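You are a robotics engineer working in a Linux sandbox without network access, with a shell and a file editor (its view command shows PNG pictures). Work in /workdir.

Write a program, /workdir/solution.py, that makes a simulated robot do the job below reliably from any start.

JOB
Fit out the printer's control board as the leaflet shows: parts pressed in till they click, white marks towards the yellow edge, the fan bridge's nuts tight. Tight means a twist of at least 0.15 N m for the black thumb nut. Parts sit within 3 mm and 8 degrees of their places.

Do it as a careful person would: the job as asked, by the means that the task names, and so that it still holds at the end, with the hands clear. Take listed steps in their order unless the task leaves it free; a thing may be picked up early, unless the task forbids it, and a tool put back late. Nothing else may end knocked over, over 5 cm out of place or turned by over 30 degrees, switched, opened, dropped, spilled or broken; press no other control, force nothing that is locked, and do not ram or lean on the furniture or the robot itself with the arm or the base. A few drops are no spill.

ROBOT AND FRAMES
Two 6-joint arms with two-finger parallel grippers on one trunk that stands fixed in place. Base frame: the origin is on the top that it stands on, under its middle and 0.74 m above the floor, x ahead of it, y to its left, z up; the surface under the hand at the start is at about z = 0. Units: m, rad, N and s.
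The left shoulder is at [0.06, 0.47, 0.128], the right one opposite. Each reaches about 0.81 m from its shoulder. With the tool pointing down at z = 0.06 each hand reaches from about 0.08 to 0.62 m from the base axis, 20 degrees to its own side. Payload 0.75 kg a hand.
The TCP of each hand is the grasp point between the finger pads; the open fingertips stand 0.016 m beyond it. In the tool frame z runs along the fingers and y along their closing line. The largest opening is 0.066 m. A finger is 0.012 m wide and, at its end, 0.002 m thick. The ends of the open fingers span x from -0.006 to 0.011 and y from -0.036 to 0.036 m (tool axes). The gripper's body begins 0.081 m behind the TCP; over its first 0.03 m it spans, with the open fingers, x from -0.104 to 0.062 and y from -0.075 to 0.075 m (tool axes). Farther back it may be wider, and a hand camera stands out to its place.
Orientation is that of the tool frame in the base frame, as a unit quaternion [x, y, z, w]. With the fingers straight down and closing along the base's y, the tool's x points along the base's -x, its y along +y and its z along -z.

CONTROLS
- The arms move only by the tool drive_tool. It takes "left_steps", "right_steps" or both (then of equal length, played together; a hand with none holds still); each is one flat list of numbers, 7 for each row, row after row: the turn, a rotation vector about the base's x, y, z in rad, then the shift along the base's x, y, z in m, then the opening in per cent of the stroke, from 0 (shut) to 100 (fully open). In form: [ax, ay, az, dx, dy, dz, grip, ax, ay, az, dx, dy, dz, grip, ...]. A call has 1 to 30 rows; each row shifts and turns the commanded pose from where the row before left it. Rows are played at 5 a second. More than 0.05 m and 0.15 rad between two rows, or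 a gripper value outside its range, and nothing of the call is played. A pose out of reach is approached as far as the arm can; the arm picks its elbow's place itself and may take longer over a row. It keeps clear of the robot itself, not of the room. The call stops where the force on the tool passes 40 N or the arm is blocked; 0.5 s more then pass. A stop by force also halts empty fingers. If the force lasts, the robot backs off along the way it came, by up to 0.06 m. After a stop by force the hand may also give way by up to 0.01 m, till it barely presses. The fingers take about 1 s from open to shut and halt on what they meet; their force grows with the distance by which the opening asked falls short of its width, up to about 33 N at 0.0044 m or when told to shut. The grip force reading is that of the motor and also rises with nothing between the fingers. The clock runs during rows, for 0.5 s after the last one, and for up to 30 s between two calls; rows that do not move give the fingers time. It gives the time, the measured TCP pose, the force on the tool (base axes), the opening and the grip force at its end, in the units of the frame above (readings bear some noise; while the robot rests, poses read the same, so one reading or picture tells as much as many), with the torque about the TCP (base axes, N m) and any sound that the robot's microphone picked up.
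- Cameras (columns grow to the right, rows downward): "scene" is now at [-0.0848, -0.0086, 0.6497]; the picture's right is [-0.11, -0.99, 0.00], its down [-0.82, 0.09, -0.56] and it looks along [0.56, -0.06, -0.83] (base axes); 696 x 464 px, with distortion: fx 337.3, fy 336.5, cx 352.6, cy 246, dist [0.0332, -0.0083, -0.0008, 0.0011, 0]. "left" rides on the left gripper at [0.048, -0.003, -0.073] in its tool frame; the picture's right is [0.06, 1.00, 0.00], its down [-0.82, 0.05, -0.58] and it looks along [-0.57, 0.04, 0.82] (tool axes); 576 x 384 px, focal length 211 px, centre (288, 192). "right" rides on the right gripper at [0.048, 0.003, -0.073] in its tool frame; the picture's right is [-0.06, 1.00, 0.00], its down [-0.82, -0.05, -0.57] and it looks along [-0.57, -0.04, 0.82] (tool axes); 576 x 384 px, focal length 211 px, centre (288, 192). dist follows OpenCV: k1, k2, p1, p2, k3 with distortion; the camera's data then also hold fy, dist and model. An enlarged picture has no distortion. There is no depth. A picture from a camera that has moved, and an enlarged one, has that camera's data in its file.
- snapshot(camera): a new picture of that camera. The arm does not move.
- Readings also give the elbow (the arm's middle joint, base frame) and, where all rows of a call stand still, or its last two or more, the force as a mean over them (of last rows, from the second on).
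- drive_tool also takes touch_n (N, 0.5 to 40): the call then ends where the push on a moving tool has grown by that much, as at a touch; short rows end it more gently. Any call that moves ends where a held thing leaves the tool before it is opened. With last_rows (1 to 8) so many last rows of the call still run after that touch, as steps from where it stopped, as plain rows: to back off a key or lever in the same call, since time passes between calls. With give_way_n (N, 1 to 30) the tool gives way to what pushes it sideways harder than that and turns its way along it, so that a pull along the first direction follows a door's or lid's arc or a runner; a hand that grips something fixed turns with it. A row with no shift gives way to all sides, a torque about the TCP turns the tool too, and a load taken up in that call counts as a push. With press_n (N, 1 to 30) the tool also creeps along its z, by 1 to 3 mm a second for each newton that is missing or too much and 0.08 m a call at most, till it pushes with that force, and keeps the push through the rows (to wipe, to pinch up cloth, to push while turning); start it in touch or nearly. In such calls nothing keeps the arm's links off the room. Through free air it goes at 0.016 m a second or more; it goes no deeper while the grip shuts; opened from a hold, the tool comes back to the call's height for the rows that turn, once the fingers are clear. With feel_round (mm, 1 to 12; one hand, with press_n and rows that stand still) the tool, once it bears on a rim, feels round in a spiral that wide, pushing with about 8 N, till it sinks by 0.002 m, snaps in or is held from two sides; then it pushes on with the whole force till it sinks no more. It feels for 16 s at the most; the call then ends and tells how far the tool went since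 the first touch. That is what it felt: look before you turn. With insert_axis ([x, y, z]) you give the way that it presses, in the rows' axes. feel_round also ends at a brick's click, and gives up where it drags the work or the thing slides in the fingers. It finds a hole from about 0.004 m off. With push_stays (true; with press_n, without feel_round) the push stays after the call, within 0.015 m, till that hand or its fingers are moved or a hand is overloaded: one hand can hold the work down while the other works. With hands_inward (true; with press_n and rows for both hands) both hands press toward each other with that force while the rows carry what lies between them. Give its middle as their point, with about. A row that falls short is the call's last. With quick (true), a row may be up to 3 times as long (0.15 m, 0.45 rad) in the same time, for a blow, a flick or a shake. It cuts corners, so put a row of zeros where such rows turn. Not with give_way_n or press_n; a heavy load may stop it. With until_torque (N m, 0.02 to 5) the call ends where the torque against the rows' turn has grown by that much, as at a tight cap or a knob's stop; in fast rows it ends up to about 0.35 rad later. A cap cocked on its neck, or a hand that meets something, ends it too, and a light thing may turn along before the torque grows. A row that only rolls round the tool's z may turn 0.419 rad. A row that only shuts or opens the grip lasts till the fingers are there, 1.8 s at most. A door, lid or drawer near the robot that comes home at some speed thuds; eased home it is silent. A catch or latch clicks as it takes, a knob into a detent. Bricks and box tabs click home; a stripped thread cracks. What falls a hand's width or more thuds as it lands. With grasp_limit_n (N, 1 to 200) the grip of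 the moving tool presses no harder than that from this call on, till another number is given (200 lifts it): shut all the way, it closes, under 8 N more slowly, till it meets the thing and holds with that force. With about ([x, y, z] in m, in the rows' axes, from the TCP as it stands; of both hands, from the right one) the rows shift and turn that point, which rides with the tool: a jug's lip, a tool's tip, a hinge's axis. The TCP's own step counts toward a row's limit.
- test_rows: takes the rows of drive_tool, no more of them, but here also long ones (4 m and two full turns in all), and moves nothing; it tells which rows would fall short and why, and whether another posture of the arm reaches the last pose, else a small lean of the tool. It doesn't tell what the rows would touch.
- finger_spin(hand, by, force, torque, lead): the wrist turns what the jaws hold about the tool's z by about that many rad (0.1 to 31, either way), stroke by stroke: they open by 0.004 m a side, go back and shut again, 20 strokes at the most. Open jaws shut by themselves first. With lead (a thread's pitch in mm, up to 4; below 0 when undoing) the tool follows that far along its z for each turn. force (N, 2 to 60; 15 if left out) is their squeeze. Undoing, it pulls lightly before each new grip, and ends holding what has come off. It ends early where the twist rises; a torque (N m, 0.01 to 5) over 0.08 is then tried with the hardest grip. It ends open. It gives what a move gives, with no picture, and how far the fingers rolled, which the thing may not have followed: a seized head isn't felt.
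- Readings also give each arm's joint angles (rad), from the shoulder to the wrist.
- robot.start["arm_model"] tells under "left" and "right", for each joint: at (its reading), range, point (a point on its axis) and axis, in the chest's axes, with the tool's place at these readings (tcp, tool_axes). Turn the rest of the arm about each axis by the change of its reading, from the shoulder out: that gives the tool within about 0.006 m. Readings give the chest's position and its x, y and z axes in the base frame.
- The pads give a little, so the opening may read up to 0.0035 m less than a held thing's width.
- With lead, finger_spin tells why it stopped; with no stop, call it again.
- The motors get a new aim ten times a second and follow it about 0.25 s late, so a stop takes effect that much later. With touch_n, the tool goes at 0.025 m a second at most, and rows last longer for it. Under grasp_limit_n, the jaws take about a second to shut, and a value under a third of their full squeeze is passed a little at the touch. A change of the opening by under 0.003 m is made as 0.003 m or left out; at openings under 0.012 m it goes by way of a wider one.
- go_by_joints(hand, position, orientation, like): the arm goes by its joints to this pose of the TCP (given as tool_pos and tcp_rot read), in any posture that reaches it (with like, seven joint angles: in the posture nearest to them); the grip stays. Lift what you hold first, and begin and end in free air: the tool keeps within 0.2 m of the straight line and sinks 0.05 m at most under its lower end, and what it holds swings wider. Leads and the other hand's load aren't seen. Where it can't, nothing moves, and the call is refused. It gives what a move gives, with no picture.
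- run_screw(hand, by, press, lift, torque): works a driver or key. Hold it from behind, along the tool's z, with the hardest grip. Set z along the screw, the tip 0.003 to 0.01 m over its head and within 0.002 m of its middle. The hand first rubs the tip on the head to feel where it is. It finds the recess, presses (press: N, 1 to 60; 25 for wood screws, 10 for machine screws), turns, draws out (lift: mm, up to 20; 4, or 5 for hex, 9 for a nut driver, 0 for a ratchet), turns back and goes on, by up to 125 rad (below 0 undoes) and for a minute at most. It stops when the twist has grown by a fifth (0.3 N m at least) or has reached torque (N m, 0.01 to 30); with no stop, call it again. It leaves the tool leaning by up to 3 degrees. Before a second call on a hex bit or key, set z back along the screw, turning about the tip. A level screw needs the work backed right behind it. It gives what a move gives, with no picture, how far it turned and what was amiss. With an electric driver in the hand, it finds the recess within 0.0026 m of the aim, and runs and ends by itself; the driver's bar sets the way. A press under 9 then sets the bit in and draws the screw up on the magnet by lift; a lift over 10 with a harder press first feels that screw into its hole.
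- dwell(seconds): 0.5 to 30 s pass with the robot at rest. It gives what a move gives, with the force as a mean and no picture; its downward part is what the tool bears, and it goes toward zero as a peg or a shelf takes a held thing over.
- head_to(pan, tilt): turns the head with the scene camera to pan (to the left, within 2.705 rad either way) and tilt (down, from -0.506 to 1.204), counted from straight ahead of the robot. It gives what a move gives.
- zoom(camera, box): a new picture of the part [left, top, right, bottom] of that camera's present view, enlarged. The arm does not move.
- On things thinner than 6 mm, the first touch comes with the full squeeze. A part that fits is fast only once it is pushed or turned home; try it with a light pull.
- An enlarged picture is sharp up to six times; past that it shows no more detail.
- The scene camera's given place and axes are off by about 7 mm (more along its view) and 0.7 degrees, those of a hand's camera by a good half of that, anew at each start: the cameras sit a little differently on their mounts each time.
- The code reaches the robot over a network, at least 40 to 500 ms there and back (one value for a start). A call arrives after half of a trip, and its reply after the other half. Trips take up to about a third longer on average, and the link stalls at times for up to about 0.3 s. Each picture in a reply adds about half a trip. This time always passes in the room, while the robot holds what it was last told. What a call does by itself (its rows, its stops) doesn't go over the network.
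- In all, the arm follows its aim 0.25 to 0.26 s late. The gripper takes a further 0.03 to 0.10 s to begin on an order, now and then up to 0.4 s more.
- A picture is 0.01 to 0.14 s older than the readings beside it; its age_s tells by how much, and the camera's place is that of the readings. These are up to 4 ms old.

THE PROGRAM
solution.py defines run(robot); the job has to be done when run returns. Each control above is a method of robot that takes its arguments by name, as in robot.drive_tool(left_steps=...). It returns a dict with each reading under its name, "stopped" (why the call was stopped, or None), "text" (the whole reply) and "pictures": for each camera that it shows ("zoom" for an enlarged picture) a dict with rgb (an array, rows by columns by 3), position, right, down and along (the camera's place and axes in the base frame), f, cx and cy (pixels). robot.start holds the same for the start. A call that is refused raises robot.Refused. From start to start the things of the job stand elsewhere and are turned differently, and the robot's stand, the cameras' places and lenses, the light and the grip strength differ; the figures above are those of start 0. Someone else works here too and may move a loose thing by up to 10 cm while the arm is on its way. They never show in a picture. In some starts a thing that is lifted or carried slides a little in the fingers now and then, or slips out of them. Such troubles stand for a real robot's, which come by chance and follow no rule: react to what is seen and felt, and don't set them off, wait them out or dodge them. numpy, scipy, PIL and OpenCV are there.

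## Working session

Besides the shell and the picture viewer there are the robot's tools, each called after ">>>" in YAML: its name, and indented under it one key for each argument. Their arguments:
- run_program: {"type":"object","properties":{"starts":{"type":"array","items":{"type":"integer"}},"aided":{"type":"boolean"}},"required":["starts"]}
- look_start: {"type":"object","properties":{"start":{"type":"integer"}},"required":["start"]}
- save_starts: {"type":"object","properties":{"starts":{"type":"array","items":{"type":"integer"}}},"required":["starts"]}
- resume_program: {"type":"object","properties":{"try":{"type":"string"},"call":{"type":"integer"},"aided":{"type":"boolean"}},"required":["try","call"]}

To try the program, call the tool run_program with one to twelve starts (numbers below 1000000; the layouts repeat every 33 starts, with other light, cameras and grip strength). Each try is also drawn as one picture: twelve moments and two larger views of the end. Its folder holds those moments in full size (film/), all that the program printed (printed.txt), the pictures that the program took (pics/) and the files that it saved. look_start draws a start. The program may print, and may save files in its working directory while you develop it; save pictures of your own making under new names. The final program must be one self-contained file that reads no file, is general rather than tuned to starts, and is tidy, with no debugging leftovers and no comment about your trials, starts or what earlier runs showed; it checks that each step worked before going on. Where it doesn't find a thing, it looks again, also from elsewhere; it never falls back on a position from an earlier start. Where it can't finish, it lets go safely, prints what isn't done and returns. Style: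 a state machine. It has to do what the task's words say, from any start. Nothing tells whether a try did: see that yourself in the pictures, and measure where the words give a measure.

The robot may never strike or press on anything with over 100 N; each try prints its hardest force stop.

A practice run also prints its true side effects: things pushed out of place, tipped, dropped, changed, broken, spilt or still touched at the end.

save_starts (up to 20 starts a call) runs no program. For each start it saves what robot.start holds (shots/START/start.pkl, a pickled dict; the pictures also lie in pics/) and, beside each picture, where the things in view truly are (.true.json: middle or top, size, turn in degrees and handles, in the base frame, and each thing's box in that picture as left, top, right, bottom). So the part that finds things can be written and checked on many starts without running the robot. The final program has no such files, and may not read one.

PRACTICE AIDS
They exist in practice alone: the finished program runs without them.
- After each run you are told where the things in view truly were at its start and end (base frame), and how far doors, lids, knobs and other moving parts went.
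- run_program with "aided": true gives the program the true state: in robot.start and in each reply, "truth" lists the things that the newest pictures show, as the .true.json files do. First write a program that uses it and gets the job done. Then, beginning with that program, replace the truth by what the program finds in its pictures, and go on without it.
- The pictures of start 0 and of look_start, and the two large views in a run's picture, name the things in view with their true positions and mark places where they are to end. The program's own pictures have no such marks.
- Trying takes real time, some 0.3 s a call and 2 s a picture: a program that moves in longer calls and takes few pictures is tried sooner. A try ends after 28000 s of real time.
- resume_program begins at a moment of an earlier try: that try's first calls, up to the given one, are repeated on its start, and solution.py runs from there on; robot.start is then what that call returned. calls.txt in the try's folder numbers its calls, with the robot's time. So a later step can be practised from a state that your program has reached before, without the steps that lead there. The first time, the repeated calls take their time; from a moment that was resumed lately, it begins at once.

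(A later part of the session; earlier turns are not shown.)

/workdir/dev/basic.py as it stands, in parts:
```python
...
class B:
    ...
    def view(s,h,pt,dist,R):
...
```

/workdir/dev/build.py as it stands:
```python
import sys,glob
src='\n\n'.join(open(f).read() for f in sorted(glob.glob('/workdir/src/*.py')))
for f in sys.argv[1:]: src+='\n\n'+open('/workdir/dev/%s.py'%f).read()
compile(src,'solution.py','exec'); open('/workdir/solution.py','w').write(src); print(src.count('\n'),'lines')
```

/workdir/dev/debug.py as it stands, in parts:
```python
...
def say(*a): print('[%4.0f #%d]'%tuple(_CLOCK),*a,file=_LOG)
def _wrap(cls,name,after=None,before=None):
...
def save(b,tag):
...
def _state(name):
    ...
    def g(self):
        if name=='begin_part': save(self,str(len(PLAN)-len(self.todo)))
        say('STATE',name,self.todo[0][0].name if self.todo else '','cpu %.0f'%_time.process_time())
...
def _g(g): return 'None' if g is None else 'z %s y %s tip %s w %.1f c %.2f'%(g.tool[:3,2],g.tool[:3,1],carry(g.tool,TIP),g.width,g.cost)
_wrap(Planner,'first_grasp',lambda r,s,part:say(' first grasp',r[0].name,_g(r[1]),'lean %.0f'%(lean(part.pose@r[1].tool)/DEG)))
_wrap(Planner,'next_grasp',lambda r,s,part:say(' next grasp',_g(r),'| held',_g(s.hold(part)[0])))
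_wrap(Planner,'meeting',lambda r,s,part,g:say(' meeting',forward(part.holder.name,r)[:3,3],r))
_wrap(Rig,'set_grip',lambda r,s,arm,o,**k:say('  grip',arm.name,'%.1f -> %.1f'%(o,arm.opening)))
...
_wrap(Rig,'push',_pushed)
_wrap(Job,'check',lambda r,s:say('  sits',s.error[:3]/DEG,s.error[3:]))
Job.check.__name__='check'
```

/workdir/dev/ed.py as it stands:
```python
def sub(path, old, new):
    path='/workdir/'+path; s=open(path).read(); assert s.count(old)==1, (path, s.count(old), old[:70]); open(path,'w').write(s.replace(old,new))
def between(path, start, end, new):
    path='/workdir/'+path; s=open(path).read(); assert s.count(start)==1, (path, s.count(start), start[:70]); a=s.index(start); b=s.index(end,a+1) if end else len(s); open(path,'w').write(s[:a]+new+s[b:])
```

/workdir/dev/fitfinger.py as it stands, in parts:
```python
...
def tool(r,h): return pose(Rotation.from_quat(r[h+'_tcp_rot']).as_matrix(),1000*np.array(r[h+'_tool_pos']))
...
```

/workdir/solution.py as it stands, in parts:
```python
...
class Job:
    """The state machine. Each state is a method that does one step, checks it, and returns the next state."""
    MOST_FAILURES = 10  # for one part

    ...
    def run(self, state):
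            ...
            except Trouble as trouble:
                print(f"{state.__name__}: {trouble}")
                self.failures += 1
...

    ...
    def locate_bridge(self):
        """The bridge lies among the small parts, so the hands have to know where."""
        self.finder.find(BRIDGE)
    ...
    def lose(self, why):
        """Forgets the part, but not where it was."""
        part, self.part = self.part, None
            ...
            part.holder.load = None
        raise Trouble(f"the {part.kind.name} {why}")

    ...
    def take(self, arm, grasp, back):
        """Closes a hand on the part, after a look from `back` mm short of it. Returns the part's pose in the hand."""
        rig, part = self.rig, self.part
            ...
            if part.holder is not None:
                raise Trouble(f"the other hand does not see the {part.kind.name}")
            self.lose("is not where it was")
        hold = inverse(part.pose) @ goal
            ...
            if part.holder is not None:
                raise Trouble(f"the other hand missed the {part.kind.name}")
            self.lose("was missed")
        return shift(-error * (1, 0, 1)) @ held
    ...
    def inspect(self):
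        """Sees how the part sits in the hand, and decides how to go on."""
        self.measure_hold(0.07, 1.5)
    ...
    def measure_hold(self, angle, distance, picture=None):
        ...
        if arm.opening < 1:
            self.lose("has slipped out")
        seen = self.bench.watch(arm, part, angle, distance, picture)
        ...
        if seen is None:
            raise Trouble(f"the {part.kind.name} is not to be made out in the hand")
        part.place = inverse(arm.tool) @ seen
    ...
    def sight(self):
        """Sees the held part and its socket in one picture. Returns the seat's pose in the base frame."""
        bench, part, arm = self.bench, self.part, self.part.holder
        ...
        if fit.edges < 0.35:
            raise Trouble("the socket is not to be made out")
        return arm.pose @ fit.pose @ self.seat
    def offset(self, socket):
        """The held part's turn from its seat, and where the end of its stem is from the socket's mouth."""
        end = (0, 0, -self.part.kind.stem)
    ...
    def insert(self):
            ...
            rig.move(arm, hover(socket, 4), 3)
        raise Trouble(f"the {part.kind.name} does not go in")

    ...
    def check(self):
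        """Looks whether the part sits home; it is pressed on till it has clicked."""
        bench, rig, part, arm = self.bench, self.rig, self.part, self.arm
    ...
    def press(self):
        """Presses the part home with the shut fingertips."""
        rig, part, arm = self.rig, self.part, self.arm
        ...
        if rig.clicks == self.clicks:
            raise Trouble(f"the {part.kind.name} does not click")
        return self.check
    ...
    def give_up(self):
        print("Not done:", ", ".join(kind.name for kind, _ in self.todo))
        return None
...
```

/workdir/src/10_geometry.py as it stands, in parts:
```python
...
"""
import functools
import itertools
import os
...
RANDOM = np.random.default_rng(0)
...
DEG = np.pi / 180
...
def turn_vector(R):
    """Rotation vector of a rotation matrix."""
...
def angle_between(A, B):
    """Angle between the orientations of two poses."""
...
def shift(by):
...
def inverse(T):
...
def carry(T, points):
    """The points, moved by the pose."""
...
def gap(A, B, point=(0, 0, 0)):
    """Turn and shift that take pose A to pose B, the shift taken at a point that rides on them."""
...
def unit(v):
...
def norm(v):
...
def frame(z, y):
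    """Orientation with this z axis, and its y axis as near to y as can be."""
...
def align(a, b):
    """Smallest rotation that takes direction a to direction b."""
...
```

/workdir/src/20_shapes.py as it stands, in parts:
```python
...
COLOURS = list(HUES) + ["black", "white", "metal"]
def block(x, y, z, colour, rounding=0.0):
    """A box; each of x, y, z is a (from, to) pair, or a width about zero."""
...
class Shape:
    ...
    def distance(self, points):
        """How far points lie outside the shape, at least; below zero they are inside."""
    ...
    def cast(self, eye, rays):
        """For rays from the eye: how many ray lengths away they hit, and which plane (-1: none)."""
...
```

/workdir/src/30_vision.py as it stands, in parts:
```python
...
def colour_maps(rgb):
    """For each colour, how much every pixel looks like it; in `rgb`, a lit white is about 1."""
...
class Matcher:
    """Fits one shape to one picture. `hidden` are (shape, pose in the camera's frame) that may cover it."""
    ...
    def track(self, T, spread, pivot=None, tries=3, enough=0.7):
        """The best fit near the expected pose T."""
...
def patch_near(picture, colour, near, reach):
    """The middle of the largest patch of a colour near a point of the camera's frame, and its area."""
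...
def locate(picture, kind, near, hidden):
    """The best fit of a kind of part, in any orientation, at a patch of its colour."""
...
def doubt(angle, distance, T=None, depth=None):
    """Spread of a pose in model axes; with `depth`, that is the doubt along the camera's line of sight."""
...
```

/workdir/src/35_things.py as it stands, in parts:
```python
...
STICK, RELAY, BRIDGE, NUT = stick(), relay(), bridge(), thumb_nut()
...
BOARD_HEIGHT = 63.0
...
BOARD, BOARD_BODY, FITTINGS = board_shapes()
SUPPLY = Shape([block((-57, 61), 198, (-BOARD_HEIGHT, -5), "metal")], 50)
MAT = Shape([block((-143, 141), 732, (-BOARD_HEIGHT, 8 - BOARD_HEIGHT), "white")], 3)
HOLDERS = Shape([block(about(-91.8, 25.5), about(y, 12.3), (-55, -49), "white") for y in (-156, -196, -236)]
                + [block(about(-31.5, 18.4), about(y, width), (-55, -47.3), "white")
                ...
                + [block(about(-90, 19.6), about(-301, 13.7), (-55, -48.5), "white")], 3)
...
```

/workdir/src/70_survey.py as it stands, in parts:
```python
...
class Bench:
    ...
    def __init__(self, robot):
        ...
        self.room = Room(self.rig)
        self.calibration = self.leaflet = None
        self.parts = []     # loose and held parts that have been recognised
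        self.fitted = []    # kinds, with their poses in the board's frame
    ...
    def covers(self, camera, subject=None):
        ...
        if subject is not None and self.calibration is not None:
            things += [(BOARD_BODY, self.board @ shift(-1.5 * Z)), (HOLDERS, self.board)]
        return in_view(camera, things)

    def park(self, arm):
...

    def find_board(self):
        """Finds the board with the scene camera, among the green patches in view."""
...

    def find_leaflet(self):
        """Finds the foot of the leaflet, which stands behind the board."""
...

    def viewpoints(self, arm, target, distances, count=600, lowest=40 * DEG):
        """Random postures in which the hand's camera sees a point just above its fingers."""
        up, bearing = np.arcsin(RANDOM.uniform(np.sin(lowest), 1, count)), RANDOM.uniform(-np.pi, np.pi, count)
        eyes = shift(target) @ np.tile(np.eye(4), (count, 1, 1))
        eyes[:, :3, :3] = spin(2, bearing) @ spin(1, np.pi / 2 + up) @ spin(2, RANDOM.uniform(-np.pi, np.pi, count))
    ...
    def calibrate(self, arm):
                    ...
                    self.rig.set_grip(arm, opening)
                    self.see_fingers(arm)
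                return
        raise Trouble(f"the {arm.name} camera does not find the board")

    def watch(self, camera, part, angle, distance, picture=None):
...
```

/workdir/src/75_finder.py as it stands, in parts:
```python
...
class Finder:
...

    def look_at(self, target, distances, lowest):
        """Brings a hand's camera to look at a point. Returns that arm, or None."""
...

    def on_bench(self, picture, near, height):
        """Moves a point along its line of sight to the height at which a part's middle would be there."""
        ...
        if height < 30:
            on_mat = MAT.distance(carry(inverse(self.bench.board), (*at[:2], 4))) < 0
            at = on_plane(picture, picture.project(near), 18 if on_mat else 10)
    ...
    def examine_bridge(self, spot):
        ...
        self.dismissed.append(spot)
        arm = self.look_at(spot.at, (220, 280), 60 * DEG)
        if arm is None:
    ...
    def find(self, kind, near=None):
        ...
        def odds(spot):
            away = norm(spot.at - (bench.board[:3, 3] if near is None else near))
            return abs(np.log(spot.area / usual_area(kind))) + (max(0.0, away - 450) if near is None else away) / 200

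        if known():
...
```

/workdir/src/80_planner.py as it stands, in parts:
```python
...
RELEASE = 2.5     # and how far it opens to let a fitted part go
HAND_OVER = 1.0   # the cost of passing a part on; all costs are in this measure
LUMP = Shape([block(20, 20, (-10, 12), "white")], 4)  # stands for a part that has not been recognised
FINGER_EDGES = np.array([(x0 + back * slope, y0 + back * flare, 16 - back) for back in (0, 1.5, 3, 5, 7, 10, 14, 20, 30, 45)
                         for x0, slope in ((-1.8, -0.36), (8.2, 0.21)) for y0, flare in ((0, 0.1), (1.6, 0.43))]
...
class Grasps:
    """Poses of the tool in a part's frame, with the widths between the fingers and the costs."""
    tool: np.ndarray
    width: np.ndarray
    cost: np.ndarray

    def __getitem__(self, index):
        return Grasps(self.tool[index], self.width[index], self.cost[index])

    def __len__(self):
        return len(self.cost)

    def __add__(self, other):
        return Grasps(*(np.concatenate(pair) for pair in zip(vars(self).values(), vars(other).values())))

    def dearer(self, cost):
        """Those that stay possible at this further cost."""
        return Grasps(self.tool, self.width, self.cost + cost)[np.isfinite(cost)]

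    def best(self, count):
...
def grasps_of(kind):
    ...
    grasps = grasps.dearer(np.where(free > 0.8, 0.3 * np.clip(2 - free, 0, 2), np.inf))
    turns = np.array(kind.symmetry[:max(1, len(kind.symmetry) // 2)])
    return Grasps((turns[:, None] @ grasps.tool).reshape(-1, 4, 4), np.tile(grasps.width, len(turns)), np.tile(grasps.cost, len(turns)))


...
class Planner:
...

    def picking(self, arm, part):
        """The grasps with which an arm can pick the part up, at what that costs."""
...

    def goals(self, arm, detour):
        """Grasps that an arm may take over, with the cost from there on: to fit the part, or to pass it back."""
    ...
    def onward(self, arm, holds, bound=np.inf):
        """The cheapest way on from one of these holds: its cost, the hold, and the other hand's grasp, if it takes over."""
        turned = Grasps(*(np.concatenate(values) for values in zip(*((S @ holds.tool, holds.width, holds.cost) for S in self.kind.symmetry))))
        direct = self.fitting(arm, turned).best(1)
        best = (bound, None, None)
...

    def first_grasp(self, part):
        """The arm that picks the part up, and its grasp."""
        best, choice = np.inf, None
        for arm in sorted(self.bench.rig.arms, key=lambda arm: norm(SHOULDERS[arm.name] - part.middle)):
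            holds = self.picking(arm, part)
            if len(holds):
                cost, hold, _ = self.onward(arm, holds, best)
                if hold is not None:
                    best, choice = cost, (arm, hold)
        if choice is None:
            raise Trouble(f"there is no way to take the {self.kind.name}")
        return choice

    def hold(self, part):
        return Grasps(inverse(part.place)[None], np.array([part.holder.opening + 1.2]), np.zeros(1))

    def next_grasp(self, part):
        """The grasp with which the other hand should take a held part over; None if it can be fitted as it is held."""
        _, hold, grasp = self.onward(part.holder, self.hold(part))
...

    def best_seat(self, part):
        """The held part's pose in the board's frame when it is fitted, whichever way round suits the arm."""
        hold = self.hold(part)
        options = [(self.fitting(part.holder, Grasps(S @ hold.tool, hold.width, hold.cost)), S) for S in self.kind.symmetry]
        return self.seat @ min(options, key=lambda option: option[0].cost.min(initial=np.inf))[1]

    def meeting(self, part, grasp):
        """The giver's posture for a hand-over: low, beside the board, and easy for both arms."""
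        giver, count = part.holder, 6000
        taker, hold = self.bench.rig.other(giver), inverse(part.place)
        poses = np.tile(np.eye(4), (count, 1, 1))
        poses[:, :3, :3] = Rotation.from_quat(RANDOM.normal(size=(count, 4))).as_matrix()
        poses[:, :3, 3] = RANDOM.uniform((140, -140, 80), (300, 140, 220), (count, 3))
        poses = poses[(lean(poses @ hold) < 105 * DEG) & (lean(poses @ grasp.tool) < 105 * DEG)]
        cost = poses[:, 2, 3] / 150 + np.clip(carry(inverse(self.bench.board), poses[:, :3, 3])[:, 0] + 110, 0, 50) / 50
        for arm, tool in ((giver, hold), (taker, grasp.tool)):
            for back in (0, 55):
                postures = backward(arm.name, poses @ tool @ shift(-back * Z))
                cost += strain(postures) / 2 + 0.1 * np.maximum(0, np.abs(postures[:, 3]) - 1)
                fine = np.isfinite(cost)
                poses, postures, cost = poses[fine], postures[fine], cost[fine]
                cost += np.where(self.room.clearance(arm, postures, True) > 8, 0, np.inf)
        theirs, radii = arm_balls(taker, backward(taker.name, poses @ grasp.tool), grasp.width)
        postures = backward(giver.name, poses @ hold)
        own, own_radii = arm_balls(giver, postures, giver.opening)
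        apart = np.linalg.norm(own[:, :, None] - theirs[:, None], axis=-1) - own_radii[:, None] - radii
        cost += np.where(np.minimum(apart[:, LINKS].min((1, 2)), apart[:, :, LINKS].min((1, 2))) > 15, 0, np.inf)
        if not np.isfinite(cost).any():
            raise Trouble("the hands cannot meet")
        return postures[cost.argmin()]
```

View /workdir/v/a.png

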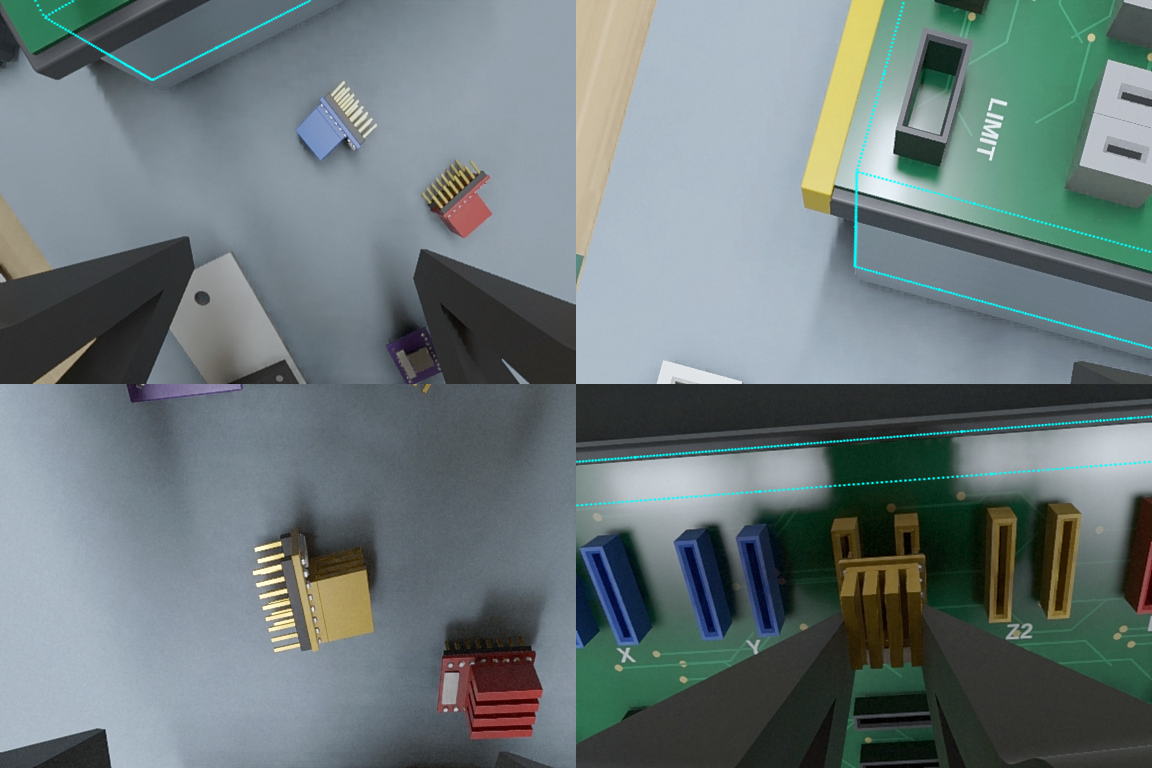

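```bash
cd /workdir && cat > /tmp/e.py <<'EOF'
exec(open('/workdir/dev/ed.py').read())
sub('src/35_things.py','block((-57, 61), 198, (-BOARD_HEIGHT, -5)','block((-61, 65), 207, (-BOARD_HEIGHT, -5)')
# bench
sub('src/70_survey.py','''        self.calibration = self.leaflet = None
''','''        self.calibration = None
        self.mat = self.leaflet = None  # their poses; the mat's frame is the board's where that first stood
''')
sub('src/70_survey.py','''            things += [(BOARD_BODY, self.board @ shift(-1.5 * Z)), (HOLDERS, self.board)]
        return in_view(camera, things)
''','''            things += [(BOARD_BODY, self.board @ shift(-1.5 * Z)), (HOLDERS, self.mat)]
        return in_view(camera, things)

    def floors(self):
        return [(TABLE, np.eye(4)), (MAT, self.mat)]

    def afloat(self, kind, place, floors=None):
        """How far a part at this pose would be from what it could rest on; below zero it would sink in."""
        corners = carry(place, kind.shape.hull)
        floors = floors or self.floors() + [(BOARD_BODY, self.board)] + self.mounted()
        return float(min(shape.distance(carry(inverse(T), corners)).min() for shape, T in floors))
''')
between('src/70_survey.py','    def find_board(self):','    def find_leaflet(self):','''    def spot_board(self):
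        """Finds the board with the scene camera, among the green patches in view."""
        scene = self.rig.scene
        overview = scene.snapshot()
        green = (colour_maps(overview.rgb)[COLOURS.index("board")] > 0.5).astype("u1")
        _, _, stats, middles = cv2.connectedComponentsWithStats(cv2.morphologyEx(green, cv2.MORPH_CLOSE, np.ones((5, 5))))
        yellow = cv2.dilate(colour_maps(overview.rgb)[COLOURS.index("gold")], np.ones((5, 5)))
        patches = [(np.sum(yellow[top:top + height + 5, left:left + width] > 0.5) / area, middle)
                   for (left, top, width, height, area), middle in zip(stats[1:], middles[1:]) if area > 800]
        for (_, middle), angle in itertools.product(sorted(patches, key=lambda patch: -patch[0])[:4], (0, -8 * DEG, 8 * DEG)):
            guess = pose(spin(2, angle), on_plane(overview, middle, BOARD_HEIGHT))
            picture = scene.close_up(carry(guess, BOARD.hull * 1.25))
            fit = Matcher(picture, BOARD, None).track(inverse(scene.pose) @ guess, doubt(0.04, 10), tries=5, enough=0.5)
            if fit.edges > 0.4:
                seen = scene.pose @ fit.pose
                return overview, fit, pose(spin(2, np.arctan2(seen[1, 0], seen[0, 0])), (*seen[:2, 3], BOARD_HEIGHT))
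        raise Trouble("the board is not in view")

    def find_board(self):
        overview, fit, self.mat = self.spot_board()
        self.calibration = Calibration(self.rig, self.mat)
        self.calibration.see_board(self.rig.scene, fit, BOARD.middle)
        self.balance(self.rig.scene, overview)
        self.find_leaflet()

    def follow_board(self):
        """Looks whether the board has been shifted, and where to."""
        for arm in self.rig.arms:
            self.park(arm)
        _, fit, level = self.spot_board()
        if norm(gap(self.board, level)[3:5]) > 2 or angle_between(self.board, level) > 1 * DEG:
            self.calibration.board = shift((*(level - self.board)[:2, 3], 0)) @ self.board
            self.calibration.allow_board_shift(20)
            self.calibration.see_board(self.rig.scene, fit, BOARD.middle)
            self.room.furnish(self.board, self.leaflet)

''')
sub('src/70_survey.py','''                    self.see_fingers(arm)
                return
''','''                    self.see_fingers(arm)
                self.mat = self.board
                return
''')
sub('src/70_survey.py','''    def viewpoints(self, arm, target, distances, count=600, lowest=40 * DEG):
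        """Random postures in which the hand's camera sees a point just above its fingers."""
        up, bearing = np.arcsin(RANDOM.uniform(np.sin(lowest), 1, count)), RANDOM.uniform(-np.pi, np.pi, count)
''','''    def viewpoints(self, arm, target, distances, count=600):
        """Random postures in which the hand's camera sees a point just above its fingers."""
        up, bearing = np.arcsin(RANDOM.uniform(np.sin(38 * DEG), 1, count)), RANDOM.uniform(-np.pi, np.pi, count)
''')
# finder
between('src/75_finder.py','    def look_at(self','    def on_bench(self','''    def look_at(self, target, distances, slope=57 * DEG, earlier=()):
        """Brings a hand's camera to look at a point, from another side than earlier cameras. Returns that arm, or None."""
        for arm in sorted(self.rig.arms, key=lambda arm: norm(SHOULDERS[arm.name] - target)):
            if arm.load is not None:
                continue
            self.bench.make_way(arm)
            postures = self.bench.viewpoints(arm, target, distances, 2500)
            if len(postures):
                eyes = (forward(arm.name, postures) @ arm.mount)[:, :3, 3] - target
                cost = 0.5 * np.abs(postures - arm.joints).max(1) + ((np.arcsin(unit(eyes)[:, 2]) - slope) / (12 * DEG)) ** 2
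                cost += (np.linalg.norm(eyes, axis=1) - distances[0]) / 60
                for camera in earlier:
                    cost += 12 * np.maximum(0, unit(eyes) @ unit(camera[:3, 3] - target) - 0.7)
                arm.grip = FULL_OPENING
                self.room.travel(arm, postures[cost.argmin()])
                return arm
        return None

    def look_around(self, target):
        arm = self.look_at(target, (230, 300), 65 * DEG)
        if arm is not None:
            self.scan(arm, arm.snapshot())

    def examine(self, spot):
        """Looks closely at a patch, from up to three sides, and notes the part that it is, if any."""
        bench = self.bench
        bench.spots.remove(spot)
        wanted = [kind for kind in KINDS if kind.colour == spot.colour and kind is not BRIDGE
                  and sum(kind is k for k, _ in PLAN) > sum(kind is k for k, _ in bench.fitted)]
        at, cameras, best = spot.at, [], None
        for attempt in range(3):
            arm = self.look_at(at, (125, 220), earlier=cameras)
            if arm is None:
                break
            cameras.append(arm.pose)
            found = self.identify(arm, wanted, at, best)
            if found is not None:
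                part, fit = found
                agreed = best is not None and best.kind is part.kind and norm(best.middle - part.middle) < 5 and min(
                    angle_between(best.pose @ S @ F, part.pose) for S in part.kind.symmetry for F in (np.eye(4), part.kind.flip)
                    if F is not None) < 10 * DEG
                if agreed or fit.edges > 0.7 and fit.colour > 0.6:
                    return self.note(part)
                best, at = part, np.r_[part.middle[:2], at[2]]
            elif best is None and (attempt or spot.area < 100):
                break
        self.dismissed.append(spot)

    def identify(self, arm, kinds, at, guess):
        """The part of one of these kinds that the hand's camera shows near a point, and its fit; or None."""
        bench, size = self.bench, max(kind.shape.radius for kind in kinds)
        picture = arm.close_up(around(at, size + 18))
        near, area = patch_near(picture, kinds[0].colour, carry(inverse(arm.pose), at), size + 18)
        if area < 10:
            return None
        near = self.on_bench(picture, near, at[2])
        picture = arm.close_up(around(carry(arm.pose, near), size + 2))
        hidden = bench.covers(arm, kinds)
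        fits = [(kind, locate(picture, kind, near, hidden)) for kind in kinds]
        if guess is not None:
            matcher = Matcher(picture, guess.kind.shape, near, hidden)
            fits.append((guess.kind, matcher.track(inverse(arm.pose) @ guess.pose, doubt(0.08, 3))))
        fits = [(kind, fit) for kind, fit in fits if fit.good and fit.score > 60 and fit.seen > 2.5 * kind.shape.radius
                and -12 < bench.afloat(kind, arm.pose @ fit.pose) < 8]
        if not fits:
            return None
        kind, fit = max(fits, key=lambda pair: pair[1].score)
        return Part(kind, arm.pose @ fit.pose), fit

''')
sub('src/75_finder.py','MAT.distance(carry(inverse(self.bench.board), (*at[:2], 4)))','MAT.distance(carry(inverse(self.bench.mat), (*at[:2], 4)))')
sub('src/75_finder.py','arm = self.look_at(spot.at, (220, 280), 60 * DEG)','arm = self.look_at(spot.at, (220, 280), 68 * DEG)')
sub('src/75_finder.py','''            return abs(np.log(spot.area / usual_area(kind))) + (max(0.0, away - 450) if near is None else away) / 200
''','''            unlikely = away / 200 if near is not None else max(0.0, away - 450) / 200 + 1.5 * over_board(bench.board, spot.at)
            return abs(np.log(spot.area / usual_area(kind))) + unlikely
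''')
# planner
sub('src/80_planner.py','''    """Poses of the tool in a part's frame, with the widths between the fingers and the costs."""
    tool: np.ndarray
    width: np.ndarray
    cost: np.ndarray

    def __getitem__(self, index):
        return Grasps(self.tool[index], self.width[index], self.cost[index])
''','''    """Poses of the tool in a part's frame, with the widths between the fingers and the costs."""
    tool: np.ndarray
    width: np.ndarray
    cost: np.ndarray
    slant: np.ndarray = None  # by so much the fingers close askew, and turn the part into their line

    def __post_init__(self):
        if self.slant is None:
            self.slant = np.zeros_like(self.cost)

    def __getitem__(self, index):
        return Grasps(*(values[index] for values in vars(self).values()))
''')
sub('src/80_planner.py','''        return Grasps(self.tool, self.width, self.cost + cost)[np.isfinite(cost)]
''','''        return Grasps(self.tool, self.width, self.cost + cost, self.slant)[np.isfinite(cost)]

    def turned(self, turns):
        """The same holds, for each of some turns that leave the part looking the same."""
        return functools.reduce(Grasps.__add__, [Grasps(S @ self.tool, self.width, self.cost, self.slant) for S in turns])

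    def slanted(self, angle):
        return Grasps(self.tool, self.width, self.cost + 4 * abs(angle), np.full(len(self), angle))

    @property
    def closing(self):
        """The tool's poses while the fingers close."""
        turns = np.broadcast_to(np.eye(4), self.tool.shape).copy()
        turns[..., :3, :3] = spin(0, self.slant)
        return self.tool @ shift(TIP - 3 * Z) @ turns @ shift(3 * Z - TIP)
''')
sub('src/80_planner.py','''    turns = np.array(kind.symmetry[:max(1, len(kind.symmetry) // 2)])
    return Grasps((turns[:, None] @ grasps.tool).reshape(-1, 4, 4), np.tile(grasps.width, len(turns)), np.tile(grasps.cost, len(turns)))
''','''    return grasps.turned(kind.symmetry[:max(1, len(kind.symmetry) // 2)])
''')
between('src/80_planner.py','    def picking(self, arm, part):','    def goals(self','''    def obstacles(self, part, rise=0.0):
        """The things that stand about on the bench."""
        bench = self.bench
        things = [(HOLDERS, shift(rise * Z) @ bench.mat), (BOARD_BODY, bench.board), (LEAFLET, bench.leaflet)]
        things += [(MAST, np.eye(4)), (BASES, np.eye(4))] + bench.mounted()
        things += [(other.kind.body, other.pose) for other in bench.parts if other is not part]
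        return things + [(LUMP, shift(spot.at)) for spot in bench.spots
                         if spot.area > 120 and spot.at[2] < 30 and norm(spot.at - part.middle) > 25]

    def picking(self, arm, part, slant):
        """The grasps with which an arm can pick the part up, at what that costs."""
        bench, grasps = self.bench, grasps_of(self.kind)
        grasps = grasps.slanted(slant) + grasps.slanted(-slant) if slant else grasps
        grasps = grasps[lean(part.pose @ grasps.closing) < 52 * DEG]
        tools = part.pose @ grasps.closing
        start = carry(inverse(bench.board), part.middle)
        blind = BOARD_BODY.cast(start, (inverse(bench.board) @ tools @ arm.mount)[:, :3, 3] - start)[0] < 1
        grasps = grasps.dearer(0.6 * (lean(tools) / (45 * DEG)) ** 2 + 1.5 * blind + self.reach_cost(arm, tools)).best(900)
        if len(grasps) == 0:
            return grasps
        rise = np.clip(bench.afloat(self.kind, part.pose, bench.floors()), -5, 3)
        tools = part.pose @ grasps.closing
        floor = hand_clearance(tools, grasps.width, SPARE, [(shape, shift(rise * Z) @ place) for shape, place in bench.floors()])
        free = hand_clearance(tools, grasps.width, SPARE, self.obstacles(part, rise))
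        return grasps.dearer(np.where((floor > 0) & (free > -2), 0.2 * np.clip(1.5 - floor, 0, 2) + 0.3 * np.clip(3 - free, 0, 5)
                                      + 2 * (free < 0), np.inf))

''')
sub('src/80_planner.py','''        turned = Grasps(*(np.concatenate(values) for values in zip(*((S @ holds.tool, holds.width, holds.cost) for S in self.kind.symmetry))))
''','''        turned = holds.turned(self.kind.symmetry)
''')
between('src/80_planner.py','    def first_grasp(self, part):','    def hold(self, part):','''    def first_grasp(self, part):
        """The arm that picks the part up, and its grasp. A part that is hemmed in is first only fetched out."""
        best, choice = np.inf, None
        for slant in (0, 14 * DEG, 27 * DEG):
            for arm in sorted(self.bench.rig.arms, key=lambda arm: norm(SHOULDERS[arm.name] - part.middle)):
                holds = self.picking(arm, part, slant) if best > 3.5 + 4 * slant or not slant else []
                if len(holds):
                    cost, hold, _ = self.onward(arm, holds, best)
                    if hold is None:
                        hold = holds.best(1)[0]
                        cost = hold.cost + FETCHING_OUT
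                    if cost < best:
                        best, choice = cost, (arm, hold)
        if choice is None:
            raise Trouble(f"there is no way to take the {self.kind.name}")
        return choice

''')
between('src/80_planner.py','    def next_grasp(self, part):','    def meeting(self','''    def best_seat(self, part):
        """The held part's pose in the board's frame when it is fitted, whichever way round suits the arm."""
        costs = [self.fitting(part.holder, self.hold(part).turned([S])).cost.min(initial=np.inf) for S in self.kind.symmetry]
        return self.seat @ self.kind.symmetry[np.argmin(costs)]

    def resting_place(self, part):
        """A tool pose that sets the held part down in the open, as flat as the hand lets it."""
        bench, arm, count = self.bench, part.holder, 400
        faces = ConvexHull(self.kind.body.hull).equations[:, :3] @ part.place[:3, :3].T
        tools = np.tile(np.eye(4), (count, 1, 1))
        downs = np.vstack([Z, faces[faces[:, 2] > np.cos(45 * DEG)]])
        choice = RANDOM.integers(len(downs), size=count)
        tools[:, :3, :3] = spin(2, RANDOM.uniform(-np.pi, np.pi, count)) @ np.array([align(down, -Z) for down in downs])[choice]
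        tools[:, :2, 3] = RANDOM.uniform((130, -330), (480, 330), (count, 2))
        lowest = placed(tools, carry(part.place, self.kind.body.hull)[None])[..., 2].min(1)
        tips = placed(tools, finger_points(FINGER_EDGES, np.full(count, arm.opening + 2 * RELEASE)))[..., 2].min(1)
        edge = MAT.distance(carry(inverse(bench.mat), tools[:, :3, 3] * (1, 1, 0) + 4 * Z))
        tools[:, 2, 3] = np.where(edge < 0, carry(bench.mat, MAT.high)[2], 0) + 1 - np.minimum(lowest, tips)
        middles = placed(tools, carry(part.place, self.kind.shape.middle)[None, None])[:, 0]
        free = np.min([shape.distance(carry(inverse(place), middles)) for shape, place in self.obstacles(part)], 0) - self.kind.shape.radius
        board = BOARD_BODY.distance(carry(inverse(bench.board), middles))
        rim = np.abs(np.abs(carry(inverse(bench.mat), middles)[:, :2]) - MAT.high[:2]).min(1)
        cost = (np.maximum(0, 45 - free) / 10 + np.maximum(0, 90 - board) / 15 + np.maximum(0, lowest - tips) / 4 + 0.5 * (choice == 0)
                + 2 * (rim < self.kind.shape.radius) + np.abs(middles[:, 1]) / 300 + lean(tools) + self.reach_cost(arm, tools))
        if not np.isfinite(cost).any():
            raise Trouble(f"there is no room for the {self.kind.name}")
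        return tools[cost.argmin()]

''')
sub('src/80_planner.py','''HAND_OVER = 1.0   # the cost of passing a part on; all costs are in this measure
''','''HAND_OVER = 1.0   # the cost of passing a part on; all costs are in this measure
FETCHING_OUT = 5.0
''')
EOF
python3 /tmp/e.py && python3 dev/build.py && python3 -c "import solution"
```

```text
2411 lines
```

```bash
cd /workdir && cat > src/90_job.py <<'EOF'
# ---------------------------------------------------------------------------------------------
# The job
# ---------------------------------------------------------------------------------------------

class Job:
    """The state machine. Each state is a method that does one step, checks it, and returns the next state."""
    MOST_FAILURES = 14  # for one part

    def __init__(self, robot):
        self.bench = Bench(robot)
        self.rig, self.room, self.finder = self.bench.rig, self.bench.room, Finder(self.bench)
        self.todo = list(PLAN)
        self.planner = None     # for the part in hand
        self.part = None
        self.last_seen = None   # where that part was, if it has been lost
        self.arm = None         # the arm that last held it
        self.grasp = None       # with which the other hand is to take it over
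        self.seat = None        # its pose in the board's frame when it is fitted
        self.failures = self.passes = self.clicks = 0

    def run(self, state):
        while state is not None:
            try:
                state = state()
            except Trouble as trouble:
                print(f"{state.__name__}: {trouble}")
                self.failures += 1
                state = self.recover if self.failures < self.MOST_FAILURES else self.give_up

    # ----- getting ready

    def prepare(self):
        bench = self.bench
        for arm in self.rig.arms:
            self.rig.follow(arm, arm.line(forward(arm.name, arm.home), 35), 1)
        bench.find_board()
        for arm in self.rig.arms:
            bench.calibrate(arm)
        self.finder.survey()
        return self.locate_bridge

    def locate_bridge(self):
        """The bridge lies among the small parts, so the hands have to know where."""
        self.finder.find(BRIDGE)
        return self.begin_part

    def begin_part(self):
        if not self.todo:
            return self.finish
        self.planner = Planner(self.bench, *self.todo[0])
        self.part = self.last_seen = self.seat = None
        self.failures = 0
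        return self.find

    def end_part(self):
        self.bench.parts.remove(self.part)
        self.bench.fitted.append((self.part.kind, self.seat))
        self.todo.pop(0)
        return self.begin_part

    # ----- getting a part into the right hand, the right way round

    def find(self):
        self.part = self.finder.find(self.planner.kind, self.last_seen)
        return self.pick

    def lose(self, why):
        """Forgets the part, but not where it was."""
        part, self.part = self.part, None
        self.last_seen = np.r_[part.middle[:2], BOARD_HEIGHT + 10 if over_board(self.bench.board, part.middle) else 10]
        self.bench.parts.remove(part)
        if part.holder is not None:
            part.holder.load = None
        raise Trouble(f"the {part.kind.name} {why}")

    def take(self, arm, grasp, back):
        """Closes a hand on the part, after a look from `back` mm short of it. Returns the part's pose in the hand."""
        rig, part = self.rig, self.part
        goal = part.pose @ grasp.closing
        arm.grip = min(FULL_OPENING, grasp.width + 2 * SPARE)
        away = -goal[:3, 2]
        self.room.approach(arm, goal @ shift(-back * Z), *([30 * Z + 15 * away] * (part.holder is None)), 35 * away)
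        hold = inverse(part.pose) @ goal
        expected = part.pose
        seen = self.bench.watch(arm, part, 0.04, 3.0)
        if seen is None:
            rig.withdraw(arm, 40 * away)
            if part.holder is not None:
                raise Trouble(f"the other hand does not see the {part.kind.name}")
            self.lose("is not where it was")
        moved, flipped = gap(part.pose, seen, part.kind.shape.middle), angle_between(expected, part.pose) > 1
        if part.holder is None:
            part.place = seen
        if flipped or norm(moved[3:]) > (10 if part.holder is None else 5) or norm(moved[:3]) > 12 * DEG:
            rig.withdraw(arm, 40 * away)
            raise Trouble(f"the {part.kind.name} is not as it was")
        goal = seen @ hold
        rig.settle(arm, goal @ shift(-(back - 2) * Z), 1.2, 3.0, 2)
        rig.move(arm, goal, 5)
        rig.settle(arm, goal, 0.9, 0.8, 3)
        error = gap(goal, arm.tool, TIP)[3:] @ goal[:3, :3]
        rig.set_grip(arm, 0)
        if not -4.5 < arm.opening - grasp.width < 2.5 or arm.opening < 1:
            rig.set_grip(arm, grasp.width + 2 * SPARE + 3)
            rig.withdraw(arm, 45 * away)
            if part.holder is not None:
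                raise Trouble(f"the other hand missed the {part.kind.name}")
            self.lose("was missed")
        return shift(-error * (1, 0, 1)) @ inverse(grasp.tool)

    def pick(self):
        part, self.passes, self.seat = self.part, 0, None
        try:
            arm, grasp = self.planner.first_grasp(part)
        except Trouble:
            self.lose("cannot be taken as it seems to lie")
        self.bench.make_way(arm)
        part.place, part.holder, arm.load = self.take(arm, grasp, 17), arm, part
        self.rig.withdraw(arm, 40 * Z, 8)
        return self.inspect

    def inspect(self):
        """Sees how the part sits in the hand, and decides how to go on."""
        part = self.part
        self.measure_hold(0.07, 1.5)
        _, hold, self.grasp = self.planner.onward(part.holder, self.planner.hold(part))
        if hold is None or self.grasp is not None and self.passes >= 4:
            return self.put_down
        if self.grasp is not None:
            return self.hand_over
        self.seat = self.planner.best_seat(part)
        return {BRIDGE: self.lay_bridge, NUT: self.start_nut}.get(part.kind, self.insert)

    def measure_hold(self, angle, distance, picture=None):
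        part, arm = self.part, self.part.holder
        if arm.opening < 1:
            self.lose("has slipped out")
        seen = self.bench.watch(arm, part, angle, distance, picture)
        if seen is None:
            seen = self.bench.watch(arm, part, 0.2, 4.0)
        if seen is None and part.kind is not BRIDGE:
            picture = arm.close_up(around(carry(arm.tool, TIP), part.kind.shape.radius + 15))
            near, _ = patch_near(picture, part.kind.colour, carry(inverse(arm.mount), TIP), 30)
            fit = locate(picture, part.kind, near, self.bench.covers(arm, part))
            seen, part.sure = arm.pose @ fit.pose if fit.good else None, 0.0
        if seen is None:
            raise Trouble(f"the {part.kind.name} is not to be made out in the hand")
        part.place = inverse(arm.tool) @ seen

    def hand_over(self):
        part, grasp, giver = self.part, self.grasp, self.part.holder
        taker = self.rig.other(giver)
        self.passes += 1
        self.bench.make_way(giver)
        self.room.travel(giver, self.planner.meeting(part, grasp))
        held = self.take(taker, grasp, 20)
        part.place, part.holder, giver.load, taker.load = held, taker, None, part
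        self.rig.set_grip(giver, giver.opening + 1.2 + 2 * SPARE)
        self.rig.withdraw(giver, -60 * giver.tool[:3, 2], 8)
        return self.inspect

    def let_go(self, spare):
        part, arm = self.part, self.part.holder
        self.rig.relax(arm)
        part.place, part.holder, arm.load, self.arm = part.pose, None, None, arm
        self.rig.set_grip(arm, arm.opening + 1.2 + 2 * spare)
        self.rig.withdraw(arm, -22 * arm.tool[:3, 2], 5)

    def set_down(self):
        arm = self.part.holder
        self.bench.make_way(arm)
        goal = self.planner.resting_place(self.part)
        self.room.approach(arm, shift(6 * Z) @ goal, 40 * Z)
        self.rig.settle(arm, goal, 3, 1, 2)
        self.let_go(SPARE)
        self.rig.withdraw(arm, 30 * Z)

    def put_down(self):
        """Sets the part down in the open, to take it anew."""
        self.set_down()
        self.lose("had to be set down")

    # ----- pressing a part in

    def see_socket(self, arm, picture, hidden):
        """The seat's pose in the base frame, as this picture shows it."""
        bench, pivot = self.bench, self.seat[:3, 3]
        matcher, expected = Matcher(picture, BOARD, None, hidden), inverse(arm.pose) @ bench.board
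        for slack in (1.0, 4.0):
            fit = matcher.track(expected, 1.5 * bench.calibration.spread(arm, pivot) + doubt(0.004 * slack, slack), pivot, 3, 0.5)
            if fit.edges > 0.35:
                return arm.pose @ fit.pose @ self.seat
        raise Trouble("the socket is not to be made out")

    def socket_picture(self, arm):
        return arm.close_up(np.vstack([around(carry(self.bench.board, self.seat[:3, 3]), 32), carry(self.part.pose, self.part.kind.shape.hull)]))

    def sight(self):
        """Sees the held part and its socket in one picture. Returns the seat's pose in the base frame."""
        arm = self.part.holder
        picture = self.socket_picture(arm)
        self.measure_hold(0.03, 0.7, picture)
        return self.see_socket(arm, picture, self.bench.covers(arm))

    def offset(self, socket):
        """The held part's turn from its seat, and where the end of its stem is from the socket's mouth."""
        end = (0, 0, -self.part.kind.stem)
        T = inverse(socket) @ self.part.pose
        return turn_vector(T[:3, :3]), carry(T, end)

    def insert(self):
        rig, part, arm = self.rig, self.part, self.part.holder
        stem = part.kind.stem

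        def hover(socket, height):
            return socket @ shift((stem + height) * Z) @ inverse(part.place)

        self.bench.make_way(arm)
        self.clicks = rig.clicks
        self.room.approach(arm, hover(self.bench.board @ self.seat, 7), 45 * Z, 25 * Z)
        socket = self.sight()
        for _ in range(6):
            end, down = carry(part.place, (0, 0, -stem)), -socket[:3, 2]
            rig.settle(arm, hover(socket, 2.5), 0.55, 1.5, 6, end)
            rig.move(arm, hover(socket, -1.5), 2)
            rig.push(arm, carry(arm.tool, end), [4 * down] * 3)
            socket = self.sight()
            turned, at = self.offset(socket)
            if at[2] < -1.2 or norm(at[:2]) + 10 * abs(turned[2]) < 1.1:
                for force in (10, 16, 22):
                    stopped = rig.push(arm, carry(arm.tool, end), [force * down] * 4)["stopped"]
                    if stopped or rig.clicks > self.clicks or self.offset(socket)[1][2] > -1.0 and force > 10:
                        break
                if rig.clicks > self.clicks or self.offset(socket)[1][2] < -2.5:
                    return self.release
            rig.relax(arm)
            rig.move(arm, hover(socket, 4), 3)
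            socket = self.sight()
        raise Trouble(f"the {part.kind.name} does not go in")

    def release(self):
        self.let_go(RELEASE)
        return self.check

    def misfit(self):
        """Looks at the part that has been let go. Returns its turn and shift from its seat."""
        bench, part, arm = self.bench, self.part, self.arm
        picture = self.socket_picture(arm)
        seen = bench.watch(arm, part, 0.04, 1.5, picture)
        if seen is None:
            self.rig.withdraw(arm, 40 * Z)
            self.lose("is not at its place")
        part.place = seen
        socket = self.see_socket(arm, picture, bench.covers(arm) + in_view(arm, [(part.kind.body, seen)]))
        return min((gap(np.eye(4), inverse(socket) @ seen @ S) for S in part.kind.symmetry), key=lambda error: norm(error[:3]))

    def check(self):
        """Looks whether the part sits home; it is pressed on till it has clicked."""
        error = self.misfit()
        if norm(error[3:5]) > 2.5 or norm(error[:3]) > 14 * DEG:
            self.rig.withdraw(self.arm, 40 * Z)
            raise Trouble(f"the {self.part.kind.name} sits askew")
        if self.rig.clicks > self.clicks:
            self.rig.withdraw(self.arm, 30 * Z)
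            return self.end_part
        return self.press

    def press(self):
        """Presses the part home with the shut fingertips."""
        rig, part, arm = self.rig, self.part, self.arm
        top, down = carry(part.pose, part.kind.top), -self.bench.board[:3, 2]
        rig.set_grip(arm, 0)
        over = shift(top - carry(arm.tool, TIP)) @ arm.tool
        rig.move(arm, shift(4 * Z) @ over, 6)
        rig.settle(arm, shift(3 * Z) @ over, 0.8, 1.5, 3)
        rig.move(arm, shift(-1 * Z) @ over, 2)
        for force in (10, 17, 24, 30):
            if rig.push(arm, carry(arm.tool, TIP), [force * down] * 4)["stopped"] or rig.clicks > self.clicks:
                break
        rig.relax(arm)
        rig.withdraw(arm, 20 * Z, 6)
        rig.set_grip(arm, 30)
        if rig.clicks == self.clicks:
            raise Trouble(f"the {part.kind.name} does not click")
        return self.check

    # ----- the bridge and its nuts

    def lay_bridge(self):
        return None

    def start_nut(self):
        return None

    # ----- when things go wrong

    def recover(self):
        if self.bench.leaflet is None:
            return self.prepare
        if self.planner is None:
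            return self.locate_bridge
        self.planner.whim, self.planner.targets = 0.1 * self.failures, {}
        for arm in self.rig.arms:
            self.rig.relax(arm)
        part = self.part
        if part is None:
            return self.find
        if part.holder is None:
            return self.pick
        if self.seat is not None and self.rig.clicks > self.clicks:
            return self.release
        taker = self.rig.other(part.holder)
        if norm(taker.tool[:3, 3] - part.middle) < 80:
            self.rig.set_grip(taker, max(taker.grip, taker.opening + 2 * SPARE))
            self.rig.withdraw(taker, -50 * taker.tool[:3, 2])
        elif over_board(self.bench.board, part.middle):
            self.rig.withdraw(part.holder, 25 * Z)
        return self.put_down if self.failures % 4 == 0 and part.holder.opening > 1 else self.inspect

    def give_up(self):
        """Lets go of everything, and says what is left."""
        print("Not done:", ", ".join(kind.name for kind, _ in self.todo))
        with contextlib.suppress(Trouble):
            if self.part is not None and self.part.holder is not None:
                self.set_down()
        return self.finish

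    def finish(self):
        for arm in self.rig.arms:
            with contextlib.suppress(Trouble):
                self.bench.park(arm)
        return None


def run(robot):
    job = Job(robot)
    job.run(job.prepare)
EOF
cat > /tmp/e.py <<'EOF'
exec(open('/workdir/dev/ed.py').read())
sub('src/10_geometry.py','import functools\n','import contextlib\nimport functools\n')
sub('dev/debug.py','''_wrap(Planner,'next_grasp',lambda r,s,part:say(' next grasp',_g(r),'| held',_g(s.hold(part)[0])))
''','''_wrap(Job,'inspect',lambda r,s:say(' next grasp',_g(s.grasp),'| held',_g(s.planner.hold(s.part)[0])))
Job.inspect.__name__='inspect'
''')
sub('dev/debug.py','''_wrap(Job,'check',lambda r,s:say('  sits',s.error[:3]/DEG,s.error[3:]))
Job.check.__name__='check'
''','''_wrap(Job,'misfit',lambda r,s:say('  sits',r[:3]/DEG,r[3:]))
''')
sub('dev/debug.py',"'lean %.0f'%(lean(part.pose@r[1].tool)/DEG)","'lean %.0f slant %.0f'%(lean(part.pose@r[1].tool)/DEG,r[1].slant/DEG)")
sub('dev/debug.py',"if name=='begin_part': save(self,str(len(PLAN)-len(self.todo)))","if name=='begin_part': save(self,str(len(self.bench.fitted)))\n        if name in ('insert','lay_bridge','start_nut','tighten'): save(self,name+str(len(self.bench.fitted)))")
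EOF
python3 /tmp/e.py
cat > dev/x6.py <<'EOF'
def run(robot):
    job=Job(robot); job.MOST_FAILURES=4
    s=int(os.getcwd().split('start')[-1])
    job.todo=[PLAN[k] for k in {0:(0,5,6),1:(2,10,11),2:(8,13,9),3:(7,15,12)}[s%4]]
    job.run(job.prepare)
EOF
python3 dev/build.py debug x6 && python3 -c "import solution"
```

```text
2601 lines
```

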